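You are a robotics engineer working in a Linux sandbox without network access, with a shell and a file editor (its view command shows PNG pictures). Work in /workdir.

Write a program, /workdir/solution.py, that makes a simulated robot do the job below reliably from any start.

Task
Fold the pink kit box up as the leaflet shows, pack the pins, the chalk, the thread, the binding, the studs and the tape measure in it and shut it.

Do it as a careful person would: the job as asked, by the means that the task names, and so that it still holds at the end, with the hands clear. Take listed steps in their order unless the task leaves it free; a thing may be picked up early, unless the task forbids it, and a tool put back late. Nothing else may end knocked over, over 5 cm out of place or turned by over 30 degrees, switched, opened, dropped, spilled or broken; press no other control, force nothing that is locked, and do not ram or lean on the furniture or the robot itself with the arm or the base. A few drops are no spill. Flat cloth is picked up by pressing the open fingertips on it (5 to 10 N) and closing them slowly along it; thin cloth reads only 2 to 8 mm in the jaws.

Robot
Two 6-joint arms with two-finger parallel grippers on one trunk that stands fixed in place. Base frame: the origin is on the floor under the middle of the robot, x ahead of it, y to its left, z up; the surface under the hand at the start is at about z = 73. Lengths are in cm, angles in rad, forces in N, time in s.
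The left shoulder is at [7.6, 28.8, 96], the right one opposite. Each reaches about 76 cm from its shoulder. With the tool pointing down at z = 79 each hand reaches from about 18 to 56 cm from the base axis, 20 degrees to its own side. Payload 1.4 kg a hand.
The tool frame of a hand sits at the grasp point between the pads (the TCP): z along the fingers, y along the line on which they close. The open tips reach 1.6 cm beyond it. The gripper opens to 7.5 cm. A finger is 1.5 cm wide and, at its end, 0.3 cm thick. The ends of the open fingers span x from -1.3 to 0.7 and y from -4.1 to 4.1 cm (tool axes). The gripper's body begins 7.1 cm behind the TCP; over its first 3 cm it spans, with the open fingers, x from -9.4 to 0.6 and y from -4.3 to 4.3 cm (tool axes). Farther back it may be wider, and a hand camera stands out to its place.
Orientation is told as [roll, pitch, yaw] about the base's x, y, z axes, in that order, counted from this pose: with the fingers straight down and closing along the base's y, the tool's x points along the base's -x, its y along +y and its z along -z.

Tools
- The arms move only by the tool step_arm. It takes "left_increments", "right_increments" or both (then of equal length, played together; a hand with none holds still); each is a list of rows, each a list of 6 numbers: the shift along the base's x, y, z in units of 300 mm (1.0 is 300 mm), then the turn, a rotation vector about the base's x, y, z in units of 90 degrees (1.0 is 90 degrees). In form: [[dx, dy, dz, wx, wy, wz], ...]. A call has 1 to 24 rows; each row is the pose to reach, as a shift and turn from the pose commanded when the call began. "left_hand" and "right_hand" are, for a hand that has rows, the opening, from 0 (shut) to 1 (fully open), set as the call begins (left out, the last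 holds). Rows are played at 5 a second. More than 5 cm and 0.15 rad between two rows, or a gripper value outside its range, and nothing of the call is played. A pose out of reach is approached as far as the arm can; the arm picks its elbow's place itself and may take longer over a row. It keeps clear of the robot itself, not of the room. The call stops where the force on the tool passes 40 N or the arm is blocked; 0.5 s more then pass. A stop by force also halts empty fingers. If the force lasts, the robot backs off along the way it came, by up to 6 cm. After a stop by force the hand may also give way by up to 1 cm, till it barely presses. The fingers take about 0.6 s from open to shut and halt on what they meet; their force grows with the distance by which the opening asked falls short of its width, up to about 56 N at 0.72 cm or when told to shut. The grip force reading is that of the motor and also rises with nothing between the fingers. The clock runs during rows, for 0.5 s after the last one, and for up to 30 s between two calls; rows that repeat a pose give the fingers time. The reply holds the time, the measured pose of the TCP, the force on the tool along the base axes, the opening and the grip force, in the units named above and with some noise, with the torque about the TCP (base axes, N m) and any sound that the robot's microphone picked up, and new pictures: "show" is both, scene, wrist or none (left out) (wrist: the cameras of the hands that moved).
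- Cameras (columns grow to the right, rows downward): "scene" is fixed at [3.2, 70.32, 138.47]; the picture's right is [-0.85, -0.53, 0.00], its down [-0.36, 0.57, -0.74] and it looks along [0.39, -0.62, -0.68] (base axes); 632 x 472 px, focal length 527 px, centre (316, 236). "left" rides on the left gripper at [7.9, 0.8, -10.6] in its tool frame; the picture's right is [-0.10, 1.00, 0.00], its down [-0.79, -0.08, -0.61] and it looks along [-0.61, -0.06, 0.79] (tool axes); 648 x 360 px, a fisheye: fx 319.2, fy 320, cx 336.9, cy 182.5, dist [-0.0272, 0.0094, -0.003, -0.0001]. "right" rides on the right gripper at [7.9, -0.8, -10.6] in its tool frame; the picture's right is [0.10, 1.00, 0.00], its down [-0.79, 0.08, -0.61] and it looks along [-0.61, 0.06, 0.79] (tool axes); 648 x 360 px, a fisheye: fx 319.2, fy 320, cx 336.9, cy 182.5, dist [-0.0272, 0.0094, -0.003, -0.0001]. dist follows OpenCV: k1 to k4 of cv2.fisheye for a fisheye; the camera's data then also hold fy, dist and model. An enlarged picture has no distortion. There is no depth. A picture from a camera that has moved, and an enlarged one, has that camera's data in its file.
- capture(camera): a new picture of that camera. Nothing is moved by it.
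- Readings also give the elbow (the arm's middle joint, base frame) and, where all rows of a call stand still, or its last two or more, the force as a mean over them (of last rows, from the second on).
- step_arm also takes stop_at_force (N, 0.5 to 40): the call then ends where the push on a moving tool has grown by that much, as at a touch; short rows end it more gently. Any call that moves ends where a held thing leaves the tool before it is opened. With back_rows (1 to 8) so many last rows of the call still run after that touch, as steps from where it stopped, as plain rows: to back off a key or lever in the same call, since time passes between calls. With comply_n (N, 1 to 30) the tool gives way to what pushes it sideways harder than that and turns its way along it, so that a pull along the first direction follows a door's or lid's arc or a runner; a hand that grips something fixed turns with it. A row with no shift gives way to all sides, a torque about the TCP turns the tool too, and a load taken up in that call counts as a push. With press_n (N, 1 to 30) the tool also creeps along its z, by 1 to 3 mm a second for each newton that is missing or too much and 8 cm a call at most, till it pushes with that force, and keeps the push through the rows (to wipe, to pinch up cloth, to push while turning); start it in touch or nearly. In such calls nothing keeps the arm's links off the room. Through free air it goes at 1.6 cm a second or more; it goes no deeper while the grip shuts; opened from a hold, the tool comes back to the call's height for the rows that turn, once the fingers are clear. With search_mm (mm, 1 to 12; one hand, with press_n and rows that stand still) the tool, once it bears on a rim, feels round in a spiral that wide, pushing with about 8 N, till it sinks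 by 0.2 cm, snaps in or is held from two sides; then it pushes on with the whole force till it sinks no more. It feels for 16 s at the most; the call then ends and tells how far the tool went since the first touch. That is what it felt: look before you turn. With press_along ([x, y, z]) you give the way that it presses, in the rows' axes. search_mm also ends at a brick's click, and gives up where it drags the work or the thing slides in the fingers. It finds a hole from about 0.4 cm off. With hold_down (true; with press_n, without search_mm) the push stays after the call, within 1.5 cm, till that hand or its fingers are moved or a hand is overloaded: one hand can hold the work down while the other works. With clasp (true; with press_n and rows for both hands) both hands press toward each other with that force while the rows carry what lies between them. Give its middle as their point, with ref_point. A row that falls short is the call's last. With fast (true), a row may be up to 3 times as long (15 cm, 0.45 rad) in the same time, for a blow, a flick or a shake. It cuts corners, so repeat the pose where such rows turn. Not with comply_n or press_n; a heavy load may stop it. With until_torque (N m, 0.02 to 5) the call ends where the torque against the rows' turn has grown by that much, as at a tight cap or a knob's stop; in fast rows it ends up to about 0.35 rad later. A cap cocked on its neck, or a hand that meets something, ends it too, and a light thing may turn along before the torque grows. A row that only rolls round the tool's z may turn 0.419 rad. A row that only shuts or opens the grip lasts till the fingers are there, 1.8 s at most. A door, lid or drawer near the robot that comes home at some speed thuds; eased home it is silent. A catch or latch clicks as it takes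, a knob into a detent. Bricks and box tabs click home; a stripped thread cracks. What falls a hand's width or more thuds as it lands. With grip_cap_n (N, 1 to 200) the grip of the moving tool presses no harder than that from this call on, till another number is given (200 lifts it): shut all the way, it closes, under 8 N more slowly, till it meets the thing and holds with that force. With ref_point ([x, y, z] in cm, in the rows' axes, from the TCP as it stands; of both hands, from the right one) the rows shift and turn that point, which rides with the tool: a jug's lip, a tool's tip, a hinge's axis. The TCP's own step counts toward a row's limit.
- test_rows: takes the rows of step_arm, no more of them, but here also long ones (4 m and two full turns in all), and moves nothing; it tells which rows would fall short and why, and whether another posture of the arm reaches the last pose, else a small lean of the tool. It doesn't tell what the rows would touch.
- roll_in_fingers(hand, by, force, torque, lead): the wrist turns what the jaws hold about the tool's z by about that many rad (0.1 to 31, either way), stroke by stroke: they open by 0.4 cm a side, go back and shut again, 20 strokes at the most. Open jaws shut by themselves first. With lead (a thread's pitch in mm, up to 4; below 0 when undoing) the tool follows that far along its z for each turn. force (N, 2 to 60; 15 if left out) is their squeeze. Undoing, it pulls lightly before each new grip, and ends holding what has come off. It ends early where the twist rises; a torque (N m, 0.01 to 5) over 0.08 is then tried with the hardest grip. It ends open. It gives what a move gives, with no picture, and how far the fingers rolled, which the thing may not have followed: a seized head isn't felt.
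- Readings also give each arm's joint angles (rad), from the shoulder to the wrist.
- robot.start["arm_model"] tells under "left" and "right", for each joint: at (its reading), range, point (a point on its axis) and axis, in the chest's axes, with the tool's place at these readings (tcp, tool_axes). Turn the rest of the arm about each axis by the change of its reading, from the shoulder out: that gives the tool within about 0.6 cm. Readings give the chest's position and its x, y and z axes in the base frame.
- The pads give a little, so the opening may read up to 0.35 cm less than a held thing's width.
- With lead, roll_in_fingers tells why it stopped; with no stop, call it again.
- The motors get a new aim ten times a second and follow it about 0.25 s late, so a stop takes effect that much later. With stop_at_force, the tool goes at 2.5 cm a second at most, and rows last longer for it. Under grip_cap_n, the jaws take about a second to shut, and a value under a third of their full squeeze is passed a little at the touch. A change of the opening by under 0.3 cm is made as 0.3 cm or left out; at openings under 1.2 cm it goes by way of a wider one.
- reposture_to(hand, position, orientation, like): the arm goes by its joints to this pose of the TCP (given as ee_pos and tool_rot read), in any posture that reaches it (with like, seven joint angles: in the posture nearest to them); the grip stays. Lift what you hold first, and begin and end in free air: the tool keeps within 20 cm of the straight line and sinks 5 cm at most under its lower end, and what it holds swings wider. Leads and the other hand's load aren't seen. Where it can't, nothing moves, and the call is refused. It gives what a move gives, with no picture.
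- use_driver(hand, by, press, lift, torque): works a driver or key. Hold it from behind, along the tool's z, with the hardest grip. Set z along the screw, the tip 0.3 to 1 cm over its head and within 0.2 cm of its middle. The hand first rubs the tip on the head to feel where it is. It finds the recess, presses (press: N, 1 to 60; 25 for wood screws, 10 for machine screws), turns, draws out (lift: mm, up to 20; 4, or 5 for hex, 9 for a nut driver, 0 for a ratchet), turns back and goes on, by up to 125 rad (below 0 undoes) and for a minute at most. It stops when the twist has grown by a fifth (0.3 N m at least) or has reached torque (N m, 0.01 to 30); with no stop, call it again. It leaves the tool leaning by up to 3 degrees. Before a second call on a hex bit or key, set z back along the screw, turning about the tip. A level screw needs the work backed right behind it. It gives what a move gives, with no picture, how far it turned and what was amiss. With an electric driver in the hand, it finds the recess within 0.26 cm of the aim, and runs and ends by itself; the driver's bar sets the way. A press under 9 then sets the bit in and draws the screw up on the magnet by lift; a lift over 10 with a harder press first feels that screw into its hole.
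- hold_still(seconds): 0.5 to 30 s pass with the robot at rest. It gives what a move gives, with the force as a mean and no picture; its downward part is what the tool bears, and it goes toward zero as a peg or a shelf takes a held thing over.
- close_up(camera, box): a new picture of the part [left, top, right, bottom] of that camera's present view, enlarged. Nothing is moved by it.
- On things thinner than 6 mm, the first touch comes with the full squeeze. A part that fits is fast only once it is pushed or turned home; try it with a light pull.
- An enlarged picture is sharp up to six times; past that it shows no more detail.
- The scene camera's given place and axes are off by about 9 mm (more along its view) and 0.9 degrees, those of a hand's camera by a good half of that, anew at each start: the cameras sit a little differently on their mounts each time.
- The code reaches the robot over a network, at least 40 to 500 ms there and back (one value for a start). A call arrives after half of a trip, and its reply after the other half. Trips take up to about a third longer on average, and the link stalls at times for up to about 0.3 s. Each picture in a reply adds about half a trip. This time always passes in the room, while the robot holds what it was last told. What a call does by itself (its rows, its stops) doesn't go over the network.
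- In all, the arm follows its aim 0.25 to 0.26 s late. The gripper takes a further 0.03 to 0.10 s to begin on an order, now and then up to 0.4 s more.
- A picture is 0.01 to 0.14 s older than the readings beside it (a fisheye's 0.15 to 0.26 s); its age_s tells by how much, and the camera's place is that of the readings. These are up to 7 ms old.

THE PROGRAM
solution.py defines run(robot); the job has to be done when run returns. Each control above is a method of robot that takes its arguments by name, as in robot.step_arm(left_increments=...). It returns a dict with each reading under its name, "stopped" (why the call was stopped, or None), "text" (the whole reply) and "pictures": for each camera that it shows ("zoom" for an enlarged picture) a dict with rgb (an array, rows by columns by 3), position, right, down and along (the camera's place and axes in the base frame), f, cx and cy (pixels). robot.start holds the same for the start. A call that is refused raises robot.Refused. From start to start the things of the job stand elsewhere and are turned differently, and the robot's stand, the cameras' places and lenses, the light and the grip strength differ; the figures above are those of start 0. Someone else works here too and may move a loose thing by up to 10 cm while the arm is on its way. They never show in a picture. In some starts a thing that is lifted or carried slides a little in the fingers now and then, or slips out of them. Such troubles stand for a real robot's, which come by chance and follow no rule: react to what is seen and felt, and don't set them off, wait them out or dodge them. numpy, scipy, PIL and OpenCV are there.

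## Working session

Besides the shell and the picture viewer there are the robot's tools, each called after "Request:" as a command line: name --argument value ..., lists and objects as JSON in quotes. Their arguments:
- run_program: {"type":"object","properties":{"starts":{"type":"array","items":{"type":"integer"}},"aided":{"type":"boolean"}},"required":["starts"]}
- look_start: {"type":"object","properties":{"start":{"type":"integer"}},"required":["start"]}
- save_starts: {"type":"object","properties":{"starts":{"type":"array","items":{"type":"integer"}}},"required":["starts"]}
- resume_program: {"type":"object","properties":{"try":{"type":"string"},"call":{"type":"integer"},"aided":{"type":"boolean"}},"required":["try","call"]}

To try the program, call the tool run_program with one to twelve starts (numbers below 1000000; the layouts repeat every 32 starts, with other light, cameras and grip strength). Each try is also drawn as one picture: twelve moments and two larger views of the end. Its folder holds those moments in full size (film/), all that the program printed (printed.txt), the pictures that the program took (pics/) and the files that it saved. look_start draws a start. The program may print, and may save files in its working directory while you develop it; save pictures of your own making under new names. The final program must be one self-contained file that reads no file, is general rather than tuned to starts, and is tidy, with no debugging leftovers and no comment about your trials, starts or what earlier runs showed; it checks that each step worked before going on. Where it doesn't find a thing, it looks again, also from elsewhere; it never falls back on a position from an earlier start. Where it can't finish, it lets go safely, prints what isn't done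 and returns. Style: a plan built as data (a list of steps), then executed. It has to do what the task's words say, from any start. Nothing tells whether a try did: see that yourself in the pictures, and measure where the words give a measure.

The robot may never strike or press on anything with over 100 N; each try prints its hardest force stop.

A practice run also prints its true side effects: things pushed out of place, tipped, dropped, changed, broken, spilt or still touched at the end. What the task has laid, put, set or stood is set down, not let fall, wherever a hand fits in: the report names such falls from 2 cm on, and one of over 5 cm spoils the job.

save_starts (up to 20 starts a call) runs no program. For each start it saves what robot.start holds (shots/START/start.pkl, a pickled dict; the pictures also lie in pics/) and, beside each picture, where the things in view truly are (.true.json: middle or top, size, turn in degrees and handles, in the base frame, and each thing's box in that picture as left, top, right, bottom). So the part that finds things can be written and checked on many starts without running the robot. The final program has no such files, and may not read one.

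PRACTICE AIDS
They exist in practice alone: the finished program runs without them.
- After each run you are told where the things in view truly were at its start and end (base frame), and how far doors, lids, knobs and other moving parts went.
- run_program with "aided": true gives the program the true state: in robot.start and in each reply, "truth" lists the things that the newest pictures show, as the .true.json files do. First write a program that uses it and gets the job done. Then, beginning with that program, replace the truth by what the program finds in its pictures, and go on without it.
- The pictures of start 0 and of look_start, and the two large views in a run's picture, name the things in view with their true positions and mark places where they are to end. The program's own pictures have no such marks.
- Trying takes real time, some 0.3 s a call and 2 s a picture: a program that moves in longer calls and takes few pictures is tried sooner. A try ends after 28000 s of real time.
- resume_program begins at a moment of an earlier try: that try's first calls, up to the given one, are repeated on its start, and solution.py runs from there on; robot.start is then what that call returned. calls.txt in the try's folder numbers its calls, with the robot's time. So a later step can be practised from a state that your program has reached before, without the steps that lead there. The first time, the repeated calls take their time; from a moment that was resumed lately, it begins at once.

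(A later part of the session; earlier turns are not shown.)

```bash
cd /workdir; wc -l src/[a-k]_*.py; cat src/d_belief.py
```

```text
   247 src/a_base.py
   135 src/b_box.py
   124 src/c_eye.py
   256 src/d_belief.py
   160 src/e_room.py
   276 src/f_rig.py
   375 src/g_site.py
   298 src/h_steps.py
    84 src/i_pack.py
   187 src/j_lid.py
   210 src/k_plan.py
  2352 total

# ---------------------------------------------------------------- the estimate

def finger_outline():
    """Points, directions and outward sides along the open fingers' edges, as the hand's camera sees them."""
    outer = np.array([(0.6, 0.27, 1.6), (0.6, 0.5, 0.6), (0.6, 0.6, -0.7), (0.6, 1.28, -2.4), (0.6, 2.17, -4.4)])
    inner = np.array([(-0.64, 0.07, 1.6), (-1.34, 0.02, 0.55), (-2.3, 0.06, -0.5), (-3.35, 0.15, -1.65), (-4.6, 0.25, -2.9)])
    rows = [np.array([a + (b - a) * t + Y * JAWS / 2, unit(b - a), Y * side]) * (1, s, 1)
            for s in (1, -1) for line, side in ((outer, 1), (inner, -1))
            for a, b in zip(line, line[1:]) for t in (0.2, 0.5, 0.8)]
    return np.moveaxis(rows, 1, 0)


def state_layout():
    """Where each unknown lies in the state, and how uncertain it is at first."""
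    spreads = {'scene': [0.8] * 3 + [0.015] * 3, 'box': [0.0] * (3 + len(CREASES))}
    for hand in HANDS:
        offsets, sags, base = [0.035] * 6, [0.001, 0.002, 0.005, 0.005], [0.4] * 3 + [0.012] * 2
        spreads[hand] = offsets + sags + base + [0.006] * 3 + [0.003] * 6
        spreads[hand, 'mount'] = [0.5] * 3 + [0.008] * 3
    ends = np.cumsum([len(s) for s in spreads.values()])
    return {key: np.arange(end - len(s), end) for (key, s), end in zip(spreads.items(), ends)}, np.concatenate(list(spreads.values()))


SLOT, FIRST_SPREAD = state_layout()
FIRST_GUESS = np.zeros(len(FIRST_SPREAD))
FIRST_GUESS[[SLOT[hand][6:10] for hand in HANDS]] = 0.001, 0.001, 0.011, 0.011
FINGER_OUTLINE = finger_outline()


def arm_errors(hand, T, about):
    """The twist (rows) about a point that each unknown of an arm (columns) gives to its tool.

    The unknowns: joint offsets, sag under the arm's weight, the base's shift and tilt, link lengths, joint play.
    """
    tool, points, axes = chain(hand, joints(hand, T))
    turns = np.concatenate([np.cross(axes, about - points), axes], -1)
    links = np.diff(points[1:5], axis=0)
    masses = np.r_[points[1:4] + links / 2, points[4] + np.outer((2, 8), tool[:3, 2])]
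    loads = np.triu(dot(axes[1:5, None], np.cross(masses - points[1:5, None], -UP))) @ LINK_MASS * 0.0981
    tilts = np.c_[np.cross([X, Y], about - points[0]), [X, Y]]
    return np.r_[turns, turns[1:5] * loads[:, None], np.eye(3, 6), tilts, links @ np.eye(3, 6), turns].T


@dataclass
class Belief:
    """A Kalman filter over the errors of both arms and all cameras, the box's place and its creases' angles."""
    x: np.ndarray = field(default_factory=FIRST_GUESS.copy)
    P: np.ndarray = field(default_factory=lambda: np.diag(FIRST_SPREAD ** 2))

    def copy(self):
        return Belief(self.x.copy(), self.P.copy())

    @property
    def spot(self):
        return self.x[SLOT['box'][:3]]

    @property
    def angles(self):
        return dict(zip(CREASES, self.x[SLOT['box'][3:]]))

    def frames(self):
        return lying(self.spot) @ fold(self.angles)

    def reset(self, slots, values, spreads):
        self.x[slots] = values
        self.P[slots], self.P[:, slots] = 0, 0
        self.P[slots, slots] = np.square(spreads)

    def expect(self, angles, spread=6):
        self.reset(SLOT['box'][[3 + CREASES.index(crease) for crease in angles]], list(angles.values()), spread)

    def supposing(self, angles):
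        guess = self.copy()
        guess.expect(angles, 8)
        return guess

    def expect_spot(self, spot, shift=1.0, turn=3.0):
        self.reset(SLOT['box'][:3], spot, (shift, shift, turn))

    def loosen(self, shift, turn, bend):
        """The box may have moved, and the creases that have been worked may have given."""
        gives = [0.2 if abs(angle) <= 4 else 2 if 'back ear' in crease else 1 for crease, angle in self.angles.items()]
        self.P[SLOT['box'], SLOT['box']] += np.square([shift, shift, turn, *bend * np.array(gives)])

    def arm_moved(self, hand, travel):
        """The play in the joints changes as they travel."""
        slots, kept = SLOT[hand][-6:], np.exp(-travel / 0.6)
        self.x[slots] *= kept
        self.P[slots] *= kept
        self.P[:, slots] *= kept
        self.P[slots, slots] += (1 - kept ** 2) * FIRST_SPREAD[slots] ** 2

    def true_tool(self, hand, read):
        return twisted(read, arm_errors(hand, read, read[:3, 3]) @ self.x[SLOT[hand]])

    def read_tool(self, hand, true):
        """What the arm reads when its tool truly is at this pose."""
        read = true
        for _ in range(2):
            read = twisted(true, -arm_errors(hand, read, read[:3, 3]) @ self.x[SLOT[hand]])
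        return read

    def camera_errors(self, view, tool):
        """The twist of a camera about its own place, as a linear map of the state."""
        errors = np.zeros((6, len(self.x)))
        if view.camera == 'scene':
            errors[:, SLOT['scene']] = np.eye(6)
        else:
            errors[:, SLOT[view.camera]] = arm_errors(view.camera, tool, view.origin)
            errors[:, SLOT[view.camera, 'mount']] = np.kron(np.eye(2), tool[:3, :3])
        return errors

    def true_view(self, view, tool):
        return replace(view, at=twisted(view.at, self.camera_errors(view, tool) @ self.x))

    def absorb(self, image, predict, mapping, noise, widest=40):
        """Fit the state to edges in an image, from coarse to fine; return which of them agree, and which are in view.

        predict() gives the edges' pixels, normals and slopes by the quantities that mapping draws from the state.
        """
        start, gain = self.x.copy(), self.P @ mapping.T
        prior = mapping @ gain
        for shrink in (1, 0.6, 0.35, 0.2, 0.1, 0, 0):
            pixels, normals, slopes, blur = predict()
            reach = np.maximum(3, shrink * np.minimum(3.5 * np.sqrt(dot(slopes @ prior, slopes)), widest))
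            offsets, found, in_view = find_falls(image, pixels, normals, reach)
            wanted, misses, scale = offsets + slopes @ (mapping @ (self.x - start)), offsets, np.hypot(blur, reach / 3)
            for _ in range(4):
                weights = found / (1 + (misses / scale) ** 2) / (noise * scale) ** 2
                information = slopes.T * weights @ slopes
                blend = np.linalg.inv(np.eye(len(prior)) + information @ prior)
                pull = blend @ (slopes.T * weights @ wanted)
                misses = wanted - slopes @ (prior @ pull)
            self.x = start + gain @ pull
        self.P = self.P - gain @ blend @ information @ gain.T
        self.P = (self.P + self.P.T) / 2
        return found & in_view & (abs(misses) < 1.5 * scale), in_view

    def see_fingers(self, view, tool):
        """Learn from the open fingers how a hand's camera sits on its mount."""
        slots, seat = SLOT[view.camera, 'mount'], np.linalg.inv(tool) @ view.at
        points = FINGER_OUTLINE[0]

        def predict():
            mounted = replace(view, at=twisted(seat, self.x[slots]))
            pixels, normals = mounted.normals(*FINGER_OUTLINE)
            slopes = mounted.slopes(points, normals)
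            return pixels, normals, -np.c_[slopes, np.cross(points - mounted.origin, slopes)], 0

        darkness = np.clip((135 - cv2.GaussianBlur(view.rgb.max(-1).astype(np.float32), (0, 0), 0.7)) / 65, 0, 1)
        self.absorb(darkness, predict, np.eye(len(self.x))[slots], 0.6)

    def see_box(self, view, tool, image):
        """Learn from the card's edges where the box is, how it is folded, and where the camera truly is.

        Return for each panel how many points of its edges agree with the picture, and how many are in view.
        """
        errors, panels = self.camera_errors(view, tool), []
        hinges = np.array([(*BLANK[name].hinge, 0) for name in CREASES])
        axes = np.cross([(*BLANK[name].outward, 0) for name in CREASES], UP)

        def predict():
            true, frames = replace(view, at=twisted(view.at, errors @ self.x)), self.frames()
            chosen, points, pixels, normals = card_edges(true, frames)
            panels[:], slopes = RIM_PANEL[chosen], true.slopes(points, normals)
            pivots = dot(frames[:, :3, :3], np.r_[[0 * UP], hinges][:, None]) + frames[:, :3, 3]
            turns = dot(frames[:, :3, :3], np.r_[[UP], axes][:, None])
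            swings = np.radians(dot(np.cross(turns, points[:, None] - pivots), slopes[:, None]))
            swings[:, 1:] *= RIDES[RIM_PANEL[chosen]]
            by_camera = -np.c_[slopes, np.cross(points - true.origin, slopes)]
            return pixels, normals, np.c_[by_camera, slopes[:, :2], swings], 0.04 * norm(slopes)

        verdicts = self.absorb(image, predict, np.r_[errors, np.eye(len(self.x))[SLOT['box']]], 2.0)
        return np.array([np.bincount(np.array(panels, int), verdict, len(PANELS)) for verdict in verdicts])



@dataclass(frozen=True)
class Shot:
    """A picture, the pose read for the tool that carries its camera, the pixels that the robot hides, and the pink."""
    view: View
    tool: np.ndarray
    hidden: np.ndarray
    pink: np.ndarray

    @cached_property
    def patches(self):
        """The connected patches of pink, numbered from 1."""
        return ndimage.label(self.pink > 0.5)[0]

    @cached_property
    def wood(self):
        red, blue, _ = log_colour(self.view.rgb)
        return (self.pink < 0.5) & (red > 0.05) & (blue < -0.15) & (blue > -0.7)

    def overlap(self, belief):
        """The area where the believed card is pink; and that where it is bare table, or the pink goes on beyond it."""
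        true = belief.true_view(self.view, self.tool)
        drawn = true.silhouette(belief.frames())
        touched = np.bincount(self.patches[drawn], minlength=self.patches.max() + 1) > 20
        pink = touched[self.patches] & (self.patches > 0)
        pixel = (norm(true.origin - (*belief.spot[:2], TABLE)) / true.focal[0]) ** 2
        return pixel * np.array([(drawn & pink).sum(), np.where(drawn, self.wood, pink).sum()])


@dataclass(frozen=True)
class Fit:
    """A guess and what pictures make of it.

    For each panel: how many edge points agree with them and how many show; and the areas that do and do not match.
    """
    guess: Belief
    belief: Belief
    agree: np.ndarray
    shown: np.ndarray
    matched: float
    unmatched: float

    @classmethod
    def of(cls, guess, shots):
        belief = guess.copy()
        edges = sum(belief.see_box(shot.view, shot.tool, shot.pink) for shot in shots)
        return cls(guess, belief, *edges, *sum(shot.overlap(belief) for shot in shots))

    @classmethod
    def best(cls, guesses, shots):
        """The best fit among guesses, of which the first is the likeliest."""
        first, *others = (cls.of(guess, shots) for guess in guesses)
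        return max([first] + [fit for fit in others if fit.score > first.score + 3], key=lambda fit: fit.score)

    @property
    def score(self):
        return 1.6 * self.agree.sum() - 0.6 * self.shown.sum() + 0.3 * (self.matched - self.unmatched)

    @property
    def cover(self):
        return self.matched / max(self.matched + self.unmatched, 30)

    @property
    def share(self):
        return self.agree.sum() / max(self.shown.sum(), 40)

    def holds(self, share, cover, points=0):
        return self.share >= share and self.cover >= cover and self.agree.sum() >= points

    def mended(self, shots):
        """Where the edges of what turns on a crease do not agree, try out all angles of that crease."""
        fit = self
        for crease, rides in zip(CREASES, RIDES.T):
            if fit.shown[rides].sum() > 10 and fit.agree[rides].sum() < 0.5 * fit.shown[rides].sum():
                other = Fit.best([fit.guess.supposing({crease: angle}) for angle in range(0, 115, 14)], shots)
                agreeing = other.agree[rides].sum() > max(8, 0.65 * other.shown[rides].sum())
                if agreeing and other.score > fit.score + 8 and other.holds(0.6, 0.88):
                    fit = other
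        return fit
```

```bash
cd /workdir; cat src/j_lid.py; cat /tmp/f7.py
```

```text
# ---------------------------------------------------------------- shutting the lid

def lid_point(total, along=LID):
    """A point on the lid, as (y, z) of the box, when lid and back wall share this angle as they do of themselves."""
    return (HALF_WIDTH, CARD / 2) + WALL * polar(np.interp(total, (0, 60, 105), (0, 48, 90))) + along * polar(total)


def lid_angles(total):
    wall = float(np.interp(total, (0, 60, 105), (0, 48, 90)))
    return {'back wall': wall, 'lid': total - wall}


def behind(facing, x=0):
    return Section((x, 0), (0, 1), facing)


def before(facing, x=0):
    return Section((x, 0), (0, -1), facing)


@dataclass(frozen=True)
class CreaseLid:
    """Lift the lid by its flap, then push it upright from behind, while the other hand presses on what is packed."""
    tries = 3
    outcome = {'back wall': 50, 'lid': 15}

    def __str__(self):
        return 'raising the back wall'

    def done(self, rig):
        return rise(rig.belief.angles, 'lid') >= 55

    @staticmethod
    def lifting(section, grasp, total):
        flap = total + grasp.rest + 4
        return section.tip(lid_point(total) + grasp.radius * polar(flap), 90 - flap)

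    @staticmethod
    def pushing(section, total, back=0.0):
        """The flank of the shut fingers against the lid's edge, their tips well behind the lid."""
        tilt = np.interp(total, (16, 40, 100, 180), (15, 25, 35, 10))
        flank, depth = max(total, 109 - tilt), np.interp(total, (16, 25, 85, 120), (4.5, 5.7, 3.4, 4))
        return section.tip(lid_point(total) - depth * polar(flank) + (0.4 + back) * polar(flank - 90), tilt)

    def ways(self, rig, angles):
        """Only such as leave the box where it can be shut, for it is hard to move once the lid is up."""
        ways = []
        for shut in Shut().ways(rig, angles):
            section = shut.choice[0]
            grasp = Grasp(Section.across('lid flap', section.facing), FLAP, angles['lid flap'])
            aims = [self.pushing(section, 20, 1.5), self.pushing(section, 120), self.pushing(section, 62, 3).backed(6),
                    self.lifting(section, grasp, 66)]
            press = before(-section.facing, THINGS['studs'].slot[0]).tip((-THINGS['studs'].slot[1], 2.1), 28, force=(0, -10))
            ways.append(Way((section, grasp), shut.left + grasp.aims() + aims, shut.right + [press.shifted(7 * UP), press],
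                            stance=press.shifted(0)))
        return ways

    def perform(self, rig, way):
        section, grasp = way.choice
        rig.hold_down(way, 10)
        if rise(rig.belief.angles, 'lid') < 16:
            self.lift(rig, way)
        total = rise(rig.belief.angles, 'lid')
        if total < 16:
            raise Trouble('the lid has not come up')
        start = self.pushing(section, total, 1.5)
        rig.fly('left', start.shifted(9 * UP + 2 * Y).within(rig.frame).pose, 0)
        rig.follow('left', [start.shifted(3 * UP + Y), start], pace=2, free=True)
        rig.follow('left', [self.pushing(section, angle) for angle in np.linspace(total, 120, 24)], pace=1)
        rig.wait(12)
        rig.follow('left', [self.pushing(section, angle) for angle in np.linspace(120, 62, 10)], pace=2)
        rig.follow('left', [self.pushing(section, 62, 3), self.pushing(section, 62, 3).backed(6)], pace=2)
        rig.lift_holder(way)
        rig.belief.expect(self.outcome, 8)
        rig.look('right', 'scene', doubts=[lid_angles(total)])

    def lift(self, rig, way):
        section, grasp = way.choice
        rig.approach('left', grasp.above(), 3.3, way)
        grasp = replace(grasp, rest=rig.belief.angles['lid flap'])
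        grasp.take(rig)
        rig.follow('left', [self.lifting(section, grasp, total) for total in np.linspace(0, 66, 12)])
        rig.wait(15)
        rig.follow('left', [self.lifting(section, grasp, total) for total in np.linspace(66, 30, 6)])
        rig.grip('left', 3)
        rig.follow('left', [self.lifting(section, grasp, 30).backed(6)], pace=2, rest=2)
        rig.belief.expect(lid_angles(28))
        rig.look('left', 'scene', doubts=[lid_angles(0)])


@dataclass(frozen=True)
class Shut:
    """The left hand brings the lid over; the right straddles its front edge, bends the flap in and presses it home."""
    tries = 4
    outcome = {}
    KEPT = 153
    # The lid's and the flap's angle, and how far down the flap the outer fingertip is.
    TUCK = (66, 66, 3.4), (66, 82, 3.2), (66, 96, 3), (67, 106, 2.9), (69, 109, 2.8), (73, 108, 2.8), (78, 107, 2.7)

    def __str__(self):
        return 'shutting the lid'

    def done(self, rig):
        return rise(rig.belief.angles, 'lid') > 173

    @staticmethod
    def keeping(section, total, force=0):
        """The open jaws with one tip on the lid and the other behind the back wall."""
        tip = lid_point(total, 6.3) + 0.4 * polar(total - 90)
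        tilt = min(52, np.degrees(np.arccos(min(1, (8.55 - tip[0]) / JAWS)))) if total > 120 else 52
        return section.tip(tip, tilt, -JAWS / 2, force * polar(total + 90))

    @staticmethod
    def on_lid(lid, back=2.5):
        return (-HALF_WIDTH, WALL + CARD / 2) + (LID - back) * polar(90 - lid) + CARD / 2 * polar(180 - lid)

    def pressing(self, section, lid, tilt, width):
        return section.tip(self.on_lid(lid), tilt, -width / 2)

    def straddling(self, section, lid, flap, radius):
        """One fingertip on the lid and the other on the flap: the aim and the opening."""
        tip = self.on_lid(lid, 0) + radius * polar(90 - lid - flap) + CARD / 2 * (polar(180 - lid - flap) - polar(180 - lid))
        across = tip - self.on_lid(lid)
        return section.tip(tip, -np.degrees(np.arctan2(across[1], across[0])), norm(across) / 2), norm(across)

    def ways(self, rig, angles):
        ways = []
        for facing in (1, -1):
            back, front = behind(facing), before(-facing, facing)
            left = [self.keeping(back, 50).backed(12), self.keeping(back, 50), self.keeping(back, 110, 4), self.keeping(back, self.KEPT, 4)]
            right = [front.tip((10.3, 9), 50), front.tip((8.5, 3.9), 50), self.pressing(front, 54, 15, JAWS).shifted(3 * UP),
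                     self.straddling(front, *self.TUCK[3])[0], self.pressing(front, 94, 0, 5)]
            ways.append(Way((back, front), left, right))
        return ways

    def perform(self, rig, way):
        back, front = way.choice
        self.bring_over(rig, way)
        self.tuck(rig, front)
        rig.wait(15)
        kept, pressed = self.keeping(back, self.KEPT), self.pressing(front, 91, 0, rig.width('right'))
        rig.follow('left', [kept.shifted(Y + 2 * UP), kept.shifted(4 * Y + 9 * UP)], pace=1.5)
        rig.follow('right', [pressed.shifted(3 * UP), pressed.shifted(13 * UP - 3 * Y)], pace=1.5)
        rig.wait(5)
        rig.belief.expect({'back wall': 89, 'lid': 91, 'lid flap': 86}, 4)
        rig.belief.loosen(0.5, 1, 0)
        rig.look('right', 'left', 'scene', doubts=[{'back wall': wall, 'lid': lid, 'lid flap': 50} for wall, lid in ((55, 48), (83, 62), (86, 78))])

    def bring_over(self, rig, way):
        """Push the lid over, with the right hand's fingers before the front wall so that the box does not slide."""
        back, front = way.choice
        rig.approach('right', way.right[0], 0, way)
        rig.follow('right', [front.tip((10.3, 3.9), 50)], pace=2, free=True)
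        rig.follow('right', [way.right[1]], pace=0.7)
        total = min(rise(rig.belief.angles, 'lid') - 6, 130)
        rig.fly('left', self.keeping(back, total).backed(12).within(rig.frame).pose, JAWS)
        rig.follow('left', [self.keeping(back, total)], pace=1.5)
        rig.follow('left', [self.keeping(back, angle, np.interp(angle, (65, 100), (0, 3))) for angle in np.linspace(total, self.KEPT, 24)])
        rig.follow('right', [front.tip((12.3, 5), 50), front.tip((16.3, 14), 30)], pace=2)
        rig.follow('right', [way.right[2].shifted(-6 * Y), way.right[2]], width=JAWS, free=True)
        rig.belief.expect({'back wall': 90, 'lid': self.KEPT - 90})
        rig.look('right', 'scene')

    def tuck(self, rig, front):
        """The box gives way with the left hand's tip behind it, and the right hand makes up for that and for its own lag."""
        lag = 0 * UP

        def steer(aim, width):
            give = carried(rig.local('left'), [(0, s * JAWS / 2, TIP) for s in (1, -1)])[:, 1].max() + 0.1 - HALF_WIDTH
            aim = aim.shifted(np.clip(give, 0, 2) * Y)
            rig.follow('right', [aim.shifted(lag)], pace=0.5, width=width, cap=200, rest=2)
            miss = (aim.pose - rig.local('right'))[:3, 3]
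            lag[:] = np.clip(lag + 0.9 * miss, -2, 2)
            return -miss[2]

        rig.follow('right', [self.pressing(front, lid, tilt, JAWS) for lid, tilt in np.linspace((54, 15), (66, 10), 4)], pace=1.5)
        steer(*self.straddling(front, 66, min(rig.belief.angles['lid flap'], 60) - 10, 3.5))
        for stage in self.TUCK:
            aim, width = self.straddling(front, *stage)
            steer(aim, width)
        if steer(*self.straddling(front, 82, 101, 1.8)) > 0.9:
            raise Trouble('the flap has come down on the front wall')
        lag[:] = 0
        for lid, tilt, width in ((85, 8, 3.6), (88, 0, 5), (91, 0, 5), (91, 0, 5)):
            steer(self.pressing(front, lid, tilt, width), width)
exec(open('/tmp/f4.py').read().split("if __name__")[0])
for k in (0,1):
  rig,plan=load('084_72','23',k); print({n:round(a) for n,a in rig.belief.angles.items() if 'lid' in n})
  rig.room.to_tall=rig.room.to_tall*0+50; rig.room.to_board=rig.room.to_board*0+50
  w=CreaseLid().ways(rig,rig.belief.angles)[0]
  if k==0: explain(rig,w,lying((32,8,3)))
xs,ys,ws=np.arange(24,46,1.),np.arange(-10,32,1.),np.arange(-24,40,4.)
G=np.stack(np.meshgrid(xs,ys,ws,indexing='ij'),-1); F=lying(G.reshape(-1,3))
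for lf in (50,58,66):
  R=rig.rate_best(CreaseLid().ways(rig,{**rig.belief.angles,'lid flap':lf}),F).reshape(G.shape[:3]); print(lf)
  print('   y',' '.join(f'{y:3.0f}' for y in ys[::2]))
  for i,x in list(enumerate(xs))[4::2]: print(f'x{x:3.0f}',' '.join(f'{R[i,j].max():3.1f}' if R[i,j].max()>0 else '  .' for j in range(0,len(ys),2)),'  yaw',ws[R[i].max(0)>.3][[0,-1]] if R[i].max()>.3 else '')
```

```bash
cd /workdir; cat src/f_rig.py
```

```text
# ---------------------------------------------------------------- moving and looking

@dataclass(frozen=True)
class Aim:
    """A pose for a tool, and the force with which it is to press there, at a point given in its own frame."""
    pose: np.ndarray
    force: np.ndarray = field(default_factory=lambda: 0 * UP)
    point: np.ndarray = field(default_factory=lambda: TIP * UP)

    def within(self, T):
        return Aim(T @ self.pose, T[..., :3, :3] @ self.force, self.point)

    def shifted(self, by):
        return Aim(pose(self.pose[..., :3, 3] + by, self.pose[..., :3, :3]))

    def backed(self, by):
        return self.shifted(-by * self.pose[..., :3, 2])

    def leaning(self, hand):
        point = dot(self.pose[..., :3, :3], self.point[..., None, :]) + self.pose[..., :3, 3]
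        return leaned(hand, joints(hand, self.pose), point, self.force)

    def command(self, hand):
        return self.leaning(hand)[0] if self.force.any() else joints(hand, self.pose)


def stacked(aims):
    return np.array([aim.pose for aim in aims])


def read_pose(reply, hand):
    return pose(reply[hand + '_ee_pos'], Rotation.from_euler('xyz', reply[hand + '_tool_rot']).as_matrix() @ FINGERS_DOWN)


def spaced(*counts):
    """Even shares up to 1, at least as many as each of these counts."""
    count = np.ceil(max(1, *counts))
    return np.arange(1, count + 1) / count


def as_rows(start, poses):
    return (twist_to(start, poses) / ([30] * 3 + [np.pi / 2] * 3)).tolist()


class Arm:
    """What one arm was last told, all in terms of its own readings."""

    def __init__(self, hand, reply):
        self.hand = hand
        self.drag, self.trim = np.zeros((2, 6))
        self.restart(reply)

    def restart(self, reply):
        self.command = read_pose(reply, self.hand)
        self.aim = Aim(self.command)

    def fell_short(self, text, path, commands):
        """The command has ended part way along the row that the reply names."""
        row, *lack = map(float, re.search(r'\(row (\d+):.*?short by ([\d.]+) cm and ([\d.]+) rad', text).groups())
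        poses = np.array([[self.command, self.aim.pose], *zip(commands, stacked(path))])
        steps = twist_to(poses[int(row) - 1], poses[int(row)])
        weights = np.array([1, 20])
        lengths = weights * norm(steps[0].reshape(2, 3))
        share = np.clip(1 - weights * lack @ lengths / (lengths @ lengths + 1e-9), 0, 1)
        self.command, aim = twisted(poses[int(row) - 1], share * steps)
        self.aim = Aim(aim)

    def rows(self, aims, pace, rest):
        """The aims on the way through these, and the poses to command for them, ahead of the joints' friction."""
        path = []
        for start, end in zip([self.aim] + aims, aims):
            step = twist_to(start.pose, end.pose)
            far = np.array([step, twist_to(*(chain(self.hand, aim.command(self.hand))[0] for aim in (start, end)))])
            point = end.point if end.force.any() else start.point
            path += [Aim(twisted(start.pose, t * step), start.force + t * (end.force - start.force), point)
                     for t in spaced(norm(far[:, :3]).max() / pace, norm(far[:, 3:]).max() / 0.115)]
        path += path[-1:] * rest
        aims, commands = [], [self.command]
        for aim, change in zip(path, np.diff([joints(self.hand, aim.pose) for aim in [self.aim] + path], axis=0)):
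            self.drag = np.clip(self.drag + change / 0.003, -1, 1)
            q = within_limits(aim.command(self.hand) + FRICTION * self.drag + self.trim)
            step = twist_to(commands[-1], off_the_trunk(self.hand, chain(self.hand, q)[0]))
            shares = spaced(norm(step[:3]) / 4.8, norm(step[3:]) / 0.145)
            aims += [aim] * len(shares)
            commands += list(twisted(commands[-1], np.outer(shares, step)))
        return aims, np.array(commands[1:])


class Rig:
    """The robot together with what is believed about it and the box."""

    def __init__(self, robot):
        self.robot, self.reply = robot, robot.start
        self.arms = {hand: Arm(hand, robot.start) for hand in HANDS}
        self.belief = Belief()
        self.room, self.things, self.packed = None, {}, {}
        self.clicks, self.refused = 0, []

    @property
    def frame(self):
        return lying(self.belief.spot)

    def tool(self, hand):
        return self.belief.true_tool(hand, read_pose(self.reply, hand))

    def local(self, hand):
        """A tool's pose in the box's frame."""
        return np.linalg.inv(self.frame) @ self.tool(hand)

    def width(self, hand):
        return self.reply[hand + '_grip_width']

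    def call(self, name, **arguments):
        try:
            reply = getattr(self.robot, name)(**arguments)
        except self.robot.Refused as refusal:
            raise Trouble(f'refused: {refusal}')
        if 'left_ee_pos' in reply:
            for hand in HANDS:
                travel = joints(hand, read_pose(reply, hand)) - joints(hand, read_pose(self.reply, hand))
                self.belief.arm_moved(hand, abs(travel).sum())
            self.reply = reply
        self.clicks += len(re.findall('click', reply['text']))
        if 'other arm' in reply['text']:
            self.refused.append(self.tool('right'))
        return reply

    def wait(self, seconds):
        self.call('hold_still', seconds=seconds)

    def move(self, hand, aims, pace=3.6, width=None, cap=None, rest=1, free=False):
        """Take a tool through aims in the base frame, at so many cm a row. A free move ends without touching."""
        arm = self.arms[hand]
        aims = [replace(aim, pose=self.belief.read_tool(hand, aim.pose)) for aim in aims] or [arm.aim]
        options = {} if width is None else {hand + '_hand': float(np.clip(width / JAWS, 0, 1))}
        options.update({} if cap is None else {'grip_cap_n': cap})
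        for _ in range(3):
            aims = self.play(arm, *arm.rows(aims, pace, rest), options)
            if not aims:
                break
        if free:
            miss = joints(hand, arm.aim.pose) - joints(hand, read_pose(self.reply, hand))
            arm.trim = np.clip(arm.trim + 0.5 * np.clip(miss, -0.03, 0.03), -0.03, 0.03)

    def play(self, arm, path, commands, options):
        """Send the rows. Card that shifts in the jaws may stop a call; then return the aims that are left."""
        for first in range(0, len(path), 24):
            reply = self.call('step_arm', **{arm.hand + '_increments': as_rows(arm.command, commands[first:first + 24])}, **options)
            if not reply['stopped'] and 'short' not in reply['text']:
                arm.aim, arm.command = path[first:first + 24][-1], commands[first:first + 24][-1]
                continue
            if not reply['stopped']:
                arm.fell_short(reply['text'], path[first:], commands[first:])
                raise Trouble('the arm fell short')
            other = self.arms[OTHER[arm.hand]]
            holding = other.aim
            arm.restart(reply)
            other.restart(reply)
            if holding.force.any():
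                self.play(other, *other.rows([holding], 1.5, 1), {})
            if 'held thing' not in reply['stopped']:
                raise Halted(reply['stopped'])
            return path[first + int(re.search(r'row (\d+)', reply['stopped']).group(1)) - 1:]
        return []

    def follow(self, hand, aims, **options):
        """As move, with aims in the box's frame."""
        self.move(hand, [aim.within(self.frame) for aim in aims], **options)

    def grip(self, hand, width, cap=None, rest=2):
        self.move(hand, [], width=width, cap=cap, rest=rest)

    def room_gap(self, middles, radii):
        return self.room.gap(middles, radii, max((thing.size[2] for name, thing in THINGS.items() if name not in self.packed), default=0))

    def clearances(self, hand, T):
        """For poses of a tool: its gaps to the trunk, the other arm, the table, the box and the surroundings."""
        at = arm_balls(hand, T)
        gaps = [trunk_gap(hand, T) - 0.5, arms_gap(hand, T, self.tool(OTHER[hand])) - 1.5, (at[..., 2] - ARM_RADII).min(-1) - TABLE]
        if self.room:
            gaps += [(card_gap(self.belief.frames(), at) - ARM_RADII).min(-1), self.room_gap(balls(hand, T), BALLS[:, 3])]
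        return np.array(gaps)

    def flight(self, hand, goal, floor):
        """The room to spare and the aims for a way through free air, by higher postures where the direct one is too tight."""
        start, end = joints(hand, self.tool(hand)), joints(hand, goal)

        def raised(q, reach, height):
            ahead = np.array([np.cos(q[0]), -SIGN[hand] * np.sin(q[0]), 0])
            place = SHOULDER[hand] * (1, 1, 0) + reach * ahead + height * UP
            return np.r_[joints(hand, pose(place, axes_of(-UP, -ahead)))[:5], q[5]]

        def lifted(height, back=0):
            return [joints(hand, Aim(T).backed(back).shifted(height * UP).pose) for T in (self.tool(hand), goal)]

        highs = (30, 86), (30, 93), (24, 93), (24, 102), (30, 106)
        detours = [[], lifted(4), lifted(9), lifted(2, 8)] + [[raised((start + end) / 2, *high)] for high in highs]
        detours += [[first, raised(first, *high), raised(last, *high), last] for first, last in (lifted(3), lifted(2, 8)) for high in highs]
        best = None
        for detour in detours:
            stops = [start, *detour, end]
            q = np.concatenate([np.linspace(a, b, int(abs(b - a).max() / 0.07) + 2)[1:] for a, b in zip(stops, stops[1:])])
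            path = chain(hand, np.r_[[start], q])[0]
            gaps = self.clearances(hand, path)
            gaps[2] -= floor
            ends = gaps[:, [0, -1], None] - 0.3
            away = norm(path[:, :3, 3] - path[[0, -1], None, :3, 3])
            wanted = np.maximum(np.minimum(ends.min(1), 2), np.minimum((ends + 0.3 * away).min(1), 0.5))
            comfort = np.clip(wanted - gaps, 0, np.maximum(wanted - 0.5, 0))
            spare = min((gaps - wanted + 0.7 * comfort).min(), 30 * joint_room(q[:-1]).min(initial=1))
            if best is None or spare > best[0]:
                best = spare, [Aim(T) for T in path[1:]]
            if spare >= 0:
                break
        return best

    def fly(self, hand, goal, width=None, floor=0):
        spare, path = self.flight(hand, goal, floor)
        if spare < -1.5:
            raise Trouble(f'no free way for the {hand} arm')
        self.move(hand, path, width=width, rest=2, free=True)

    def parked(self, hand):
        return norm(twist_to(self.tool(hand), PARKED[hand])[:3]) < 5

    def park(self, hand):
        """Take an arm out of the way, after the other one if that is idle and hinders it."""
        if self.parked(hand):
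            return
        if not self.parked(OTHER[hand]) and not self.arms[OTHER[hand]].aim.force.any():
            own, other = (self.flight(arm, PARKED[arm], 0)[0] for arm in (hand, OTHER[hand]))
            if own < min(0, other):
                self.fly(OTHER[hand], PARKED[OTHER[hand]])
        self.fly(hand, PARKED[hand])

    def picture(self, camera):
        view = View.of(camera, self.call('capture', camera=camera)['pictures'][camera])
        tool = None if camera == 'scene' else read_pose(self.reply, camera)
        true = self.belief.true_view(view, tool)
        hidden = np.any([true.fingers(self.tool(hand), self.width(hand)) if hand == camera
                         else true.cover(arm_balls(hand, self.tool(hand)), ARM_RADII) for hand in HANDS], 0)
        return Shot(view, tool, hidden, np.where(hidden, np.nan, pinkness(view.rgb)))

    @staticmethod
    def search(priors, shots):
        """The best fit of the box to these pictures, wherever it lies, if it is folded as in one of the priors."""
        guesses = []
        for prior, shot in product(priors, shots):
            near = prior.spot[:2] if prior.spot.any() else np.array([40.0, 0])
            for spot in likely_spots(prior.true_view(shot.view, shot.tool), shot.pink, prior.angles, near):
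                guesses.append(prior.copy())
                guesses[-1].expect_spot(spot)
        return Fit.best(sorted(guesses, key=lambda guess: sum(shot.overlap(guess) for shot in shots) @ (-1, 1))[:8], shots)

    def see(self, shots, doubts=()):
        """Measure the box, also trying out other angles (doubts) for some creases. Return how far it had shifted."""
        before = self.belief.copy()
        before.loosen(0.15, 0.4, 1.5)
        guesses = [before] + [before.supposing(doubt) for doubt in doubts]
        fit = Fit.best(guesses, shots).mended(shots)
        if not fit.holds(0.65, 0.85):
            shots = [self.picture('scene')] + [shot for shot in shots if shot.view.camera != 'scene']
            for guess in guesses:
                guess.loosen(0.5, 1.5, 3)
            fit = Fit.best(guesses, shots).mended(shots)
        if not fit.holds(0.65, 0.85):
            found = self.search(guesses, shots).mended(shots)
            fit = found if found.holds(0.6, 0.88, 100) and found.score > fit.score else fit
        if not fit.holds(0.5, 0.82):
            raise Trouble('the box is not to be made out')
        self.belief = fit.belief
        return norm(self.belief.spot[:2] - before.spot[:2]) + 0.25 * abs(wrap(self.belief.spot[2] - before.spot[2]))

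    def look(self, *cameras, doubts=()):
        return self.see([self.picture(camera) for camera in cameras], doubts)
```

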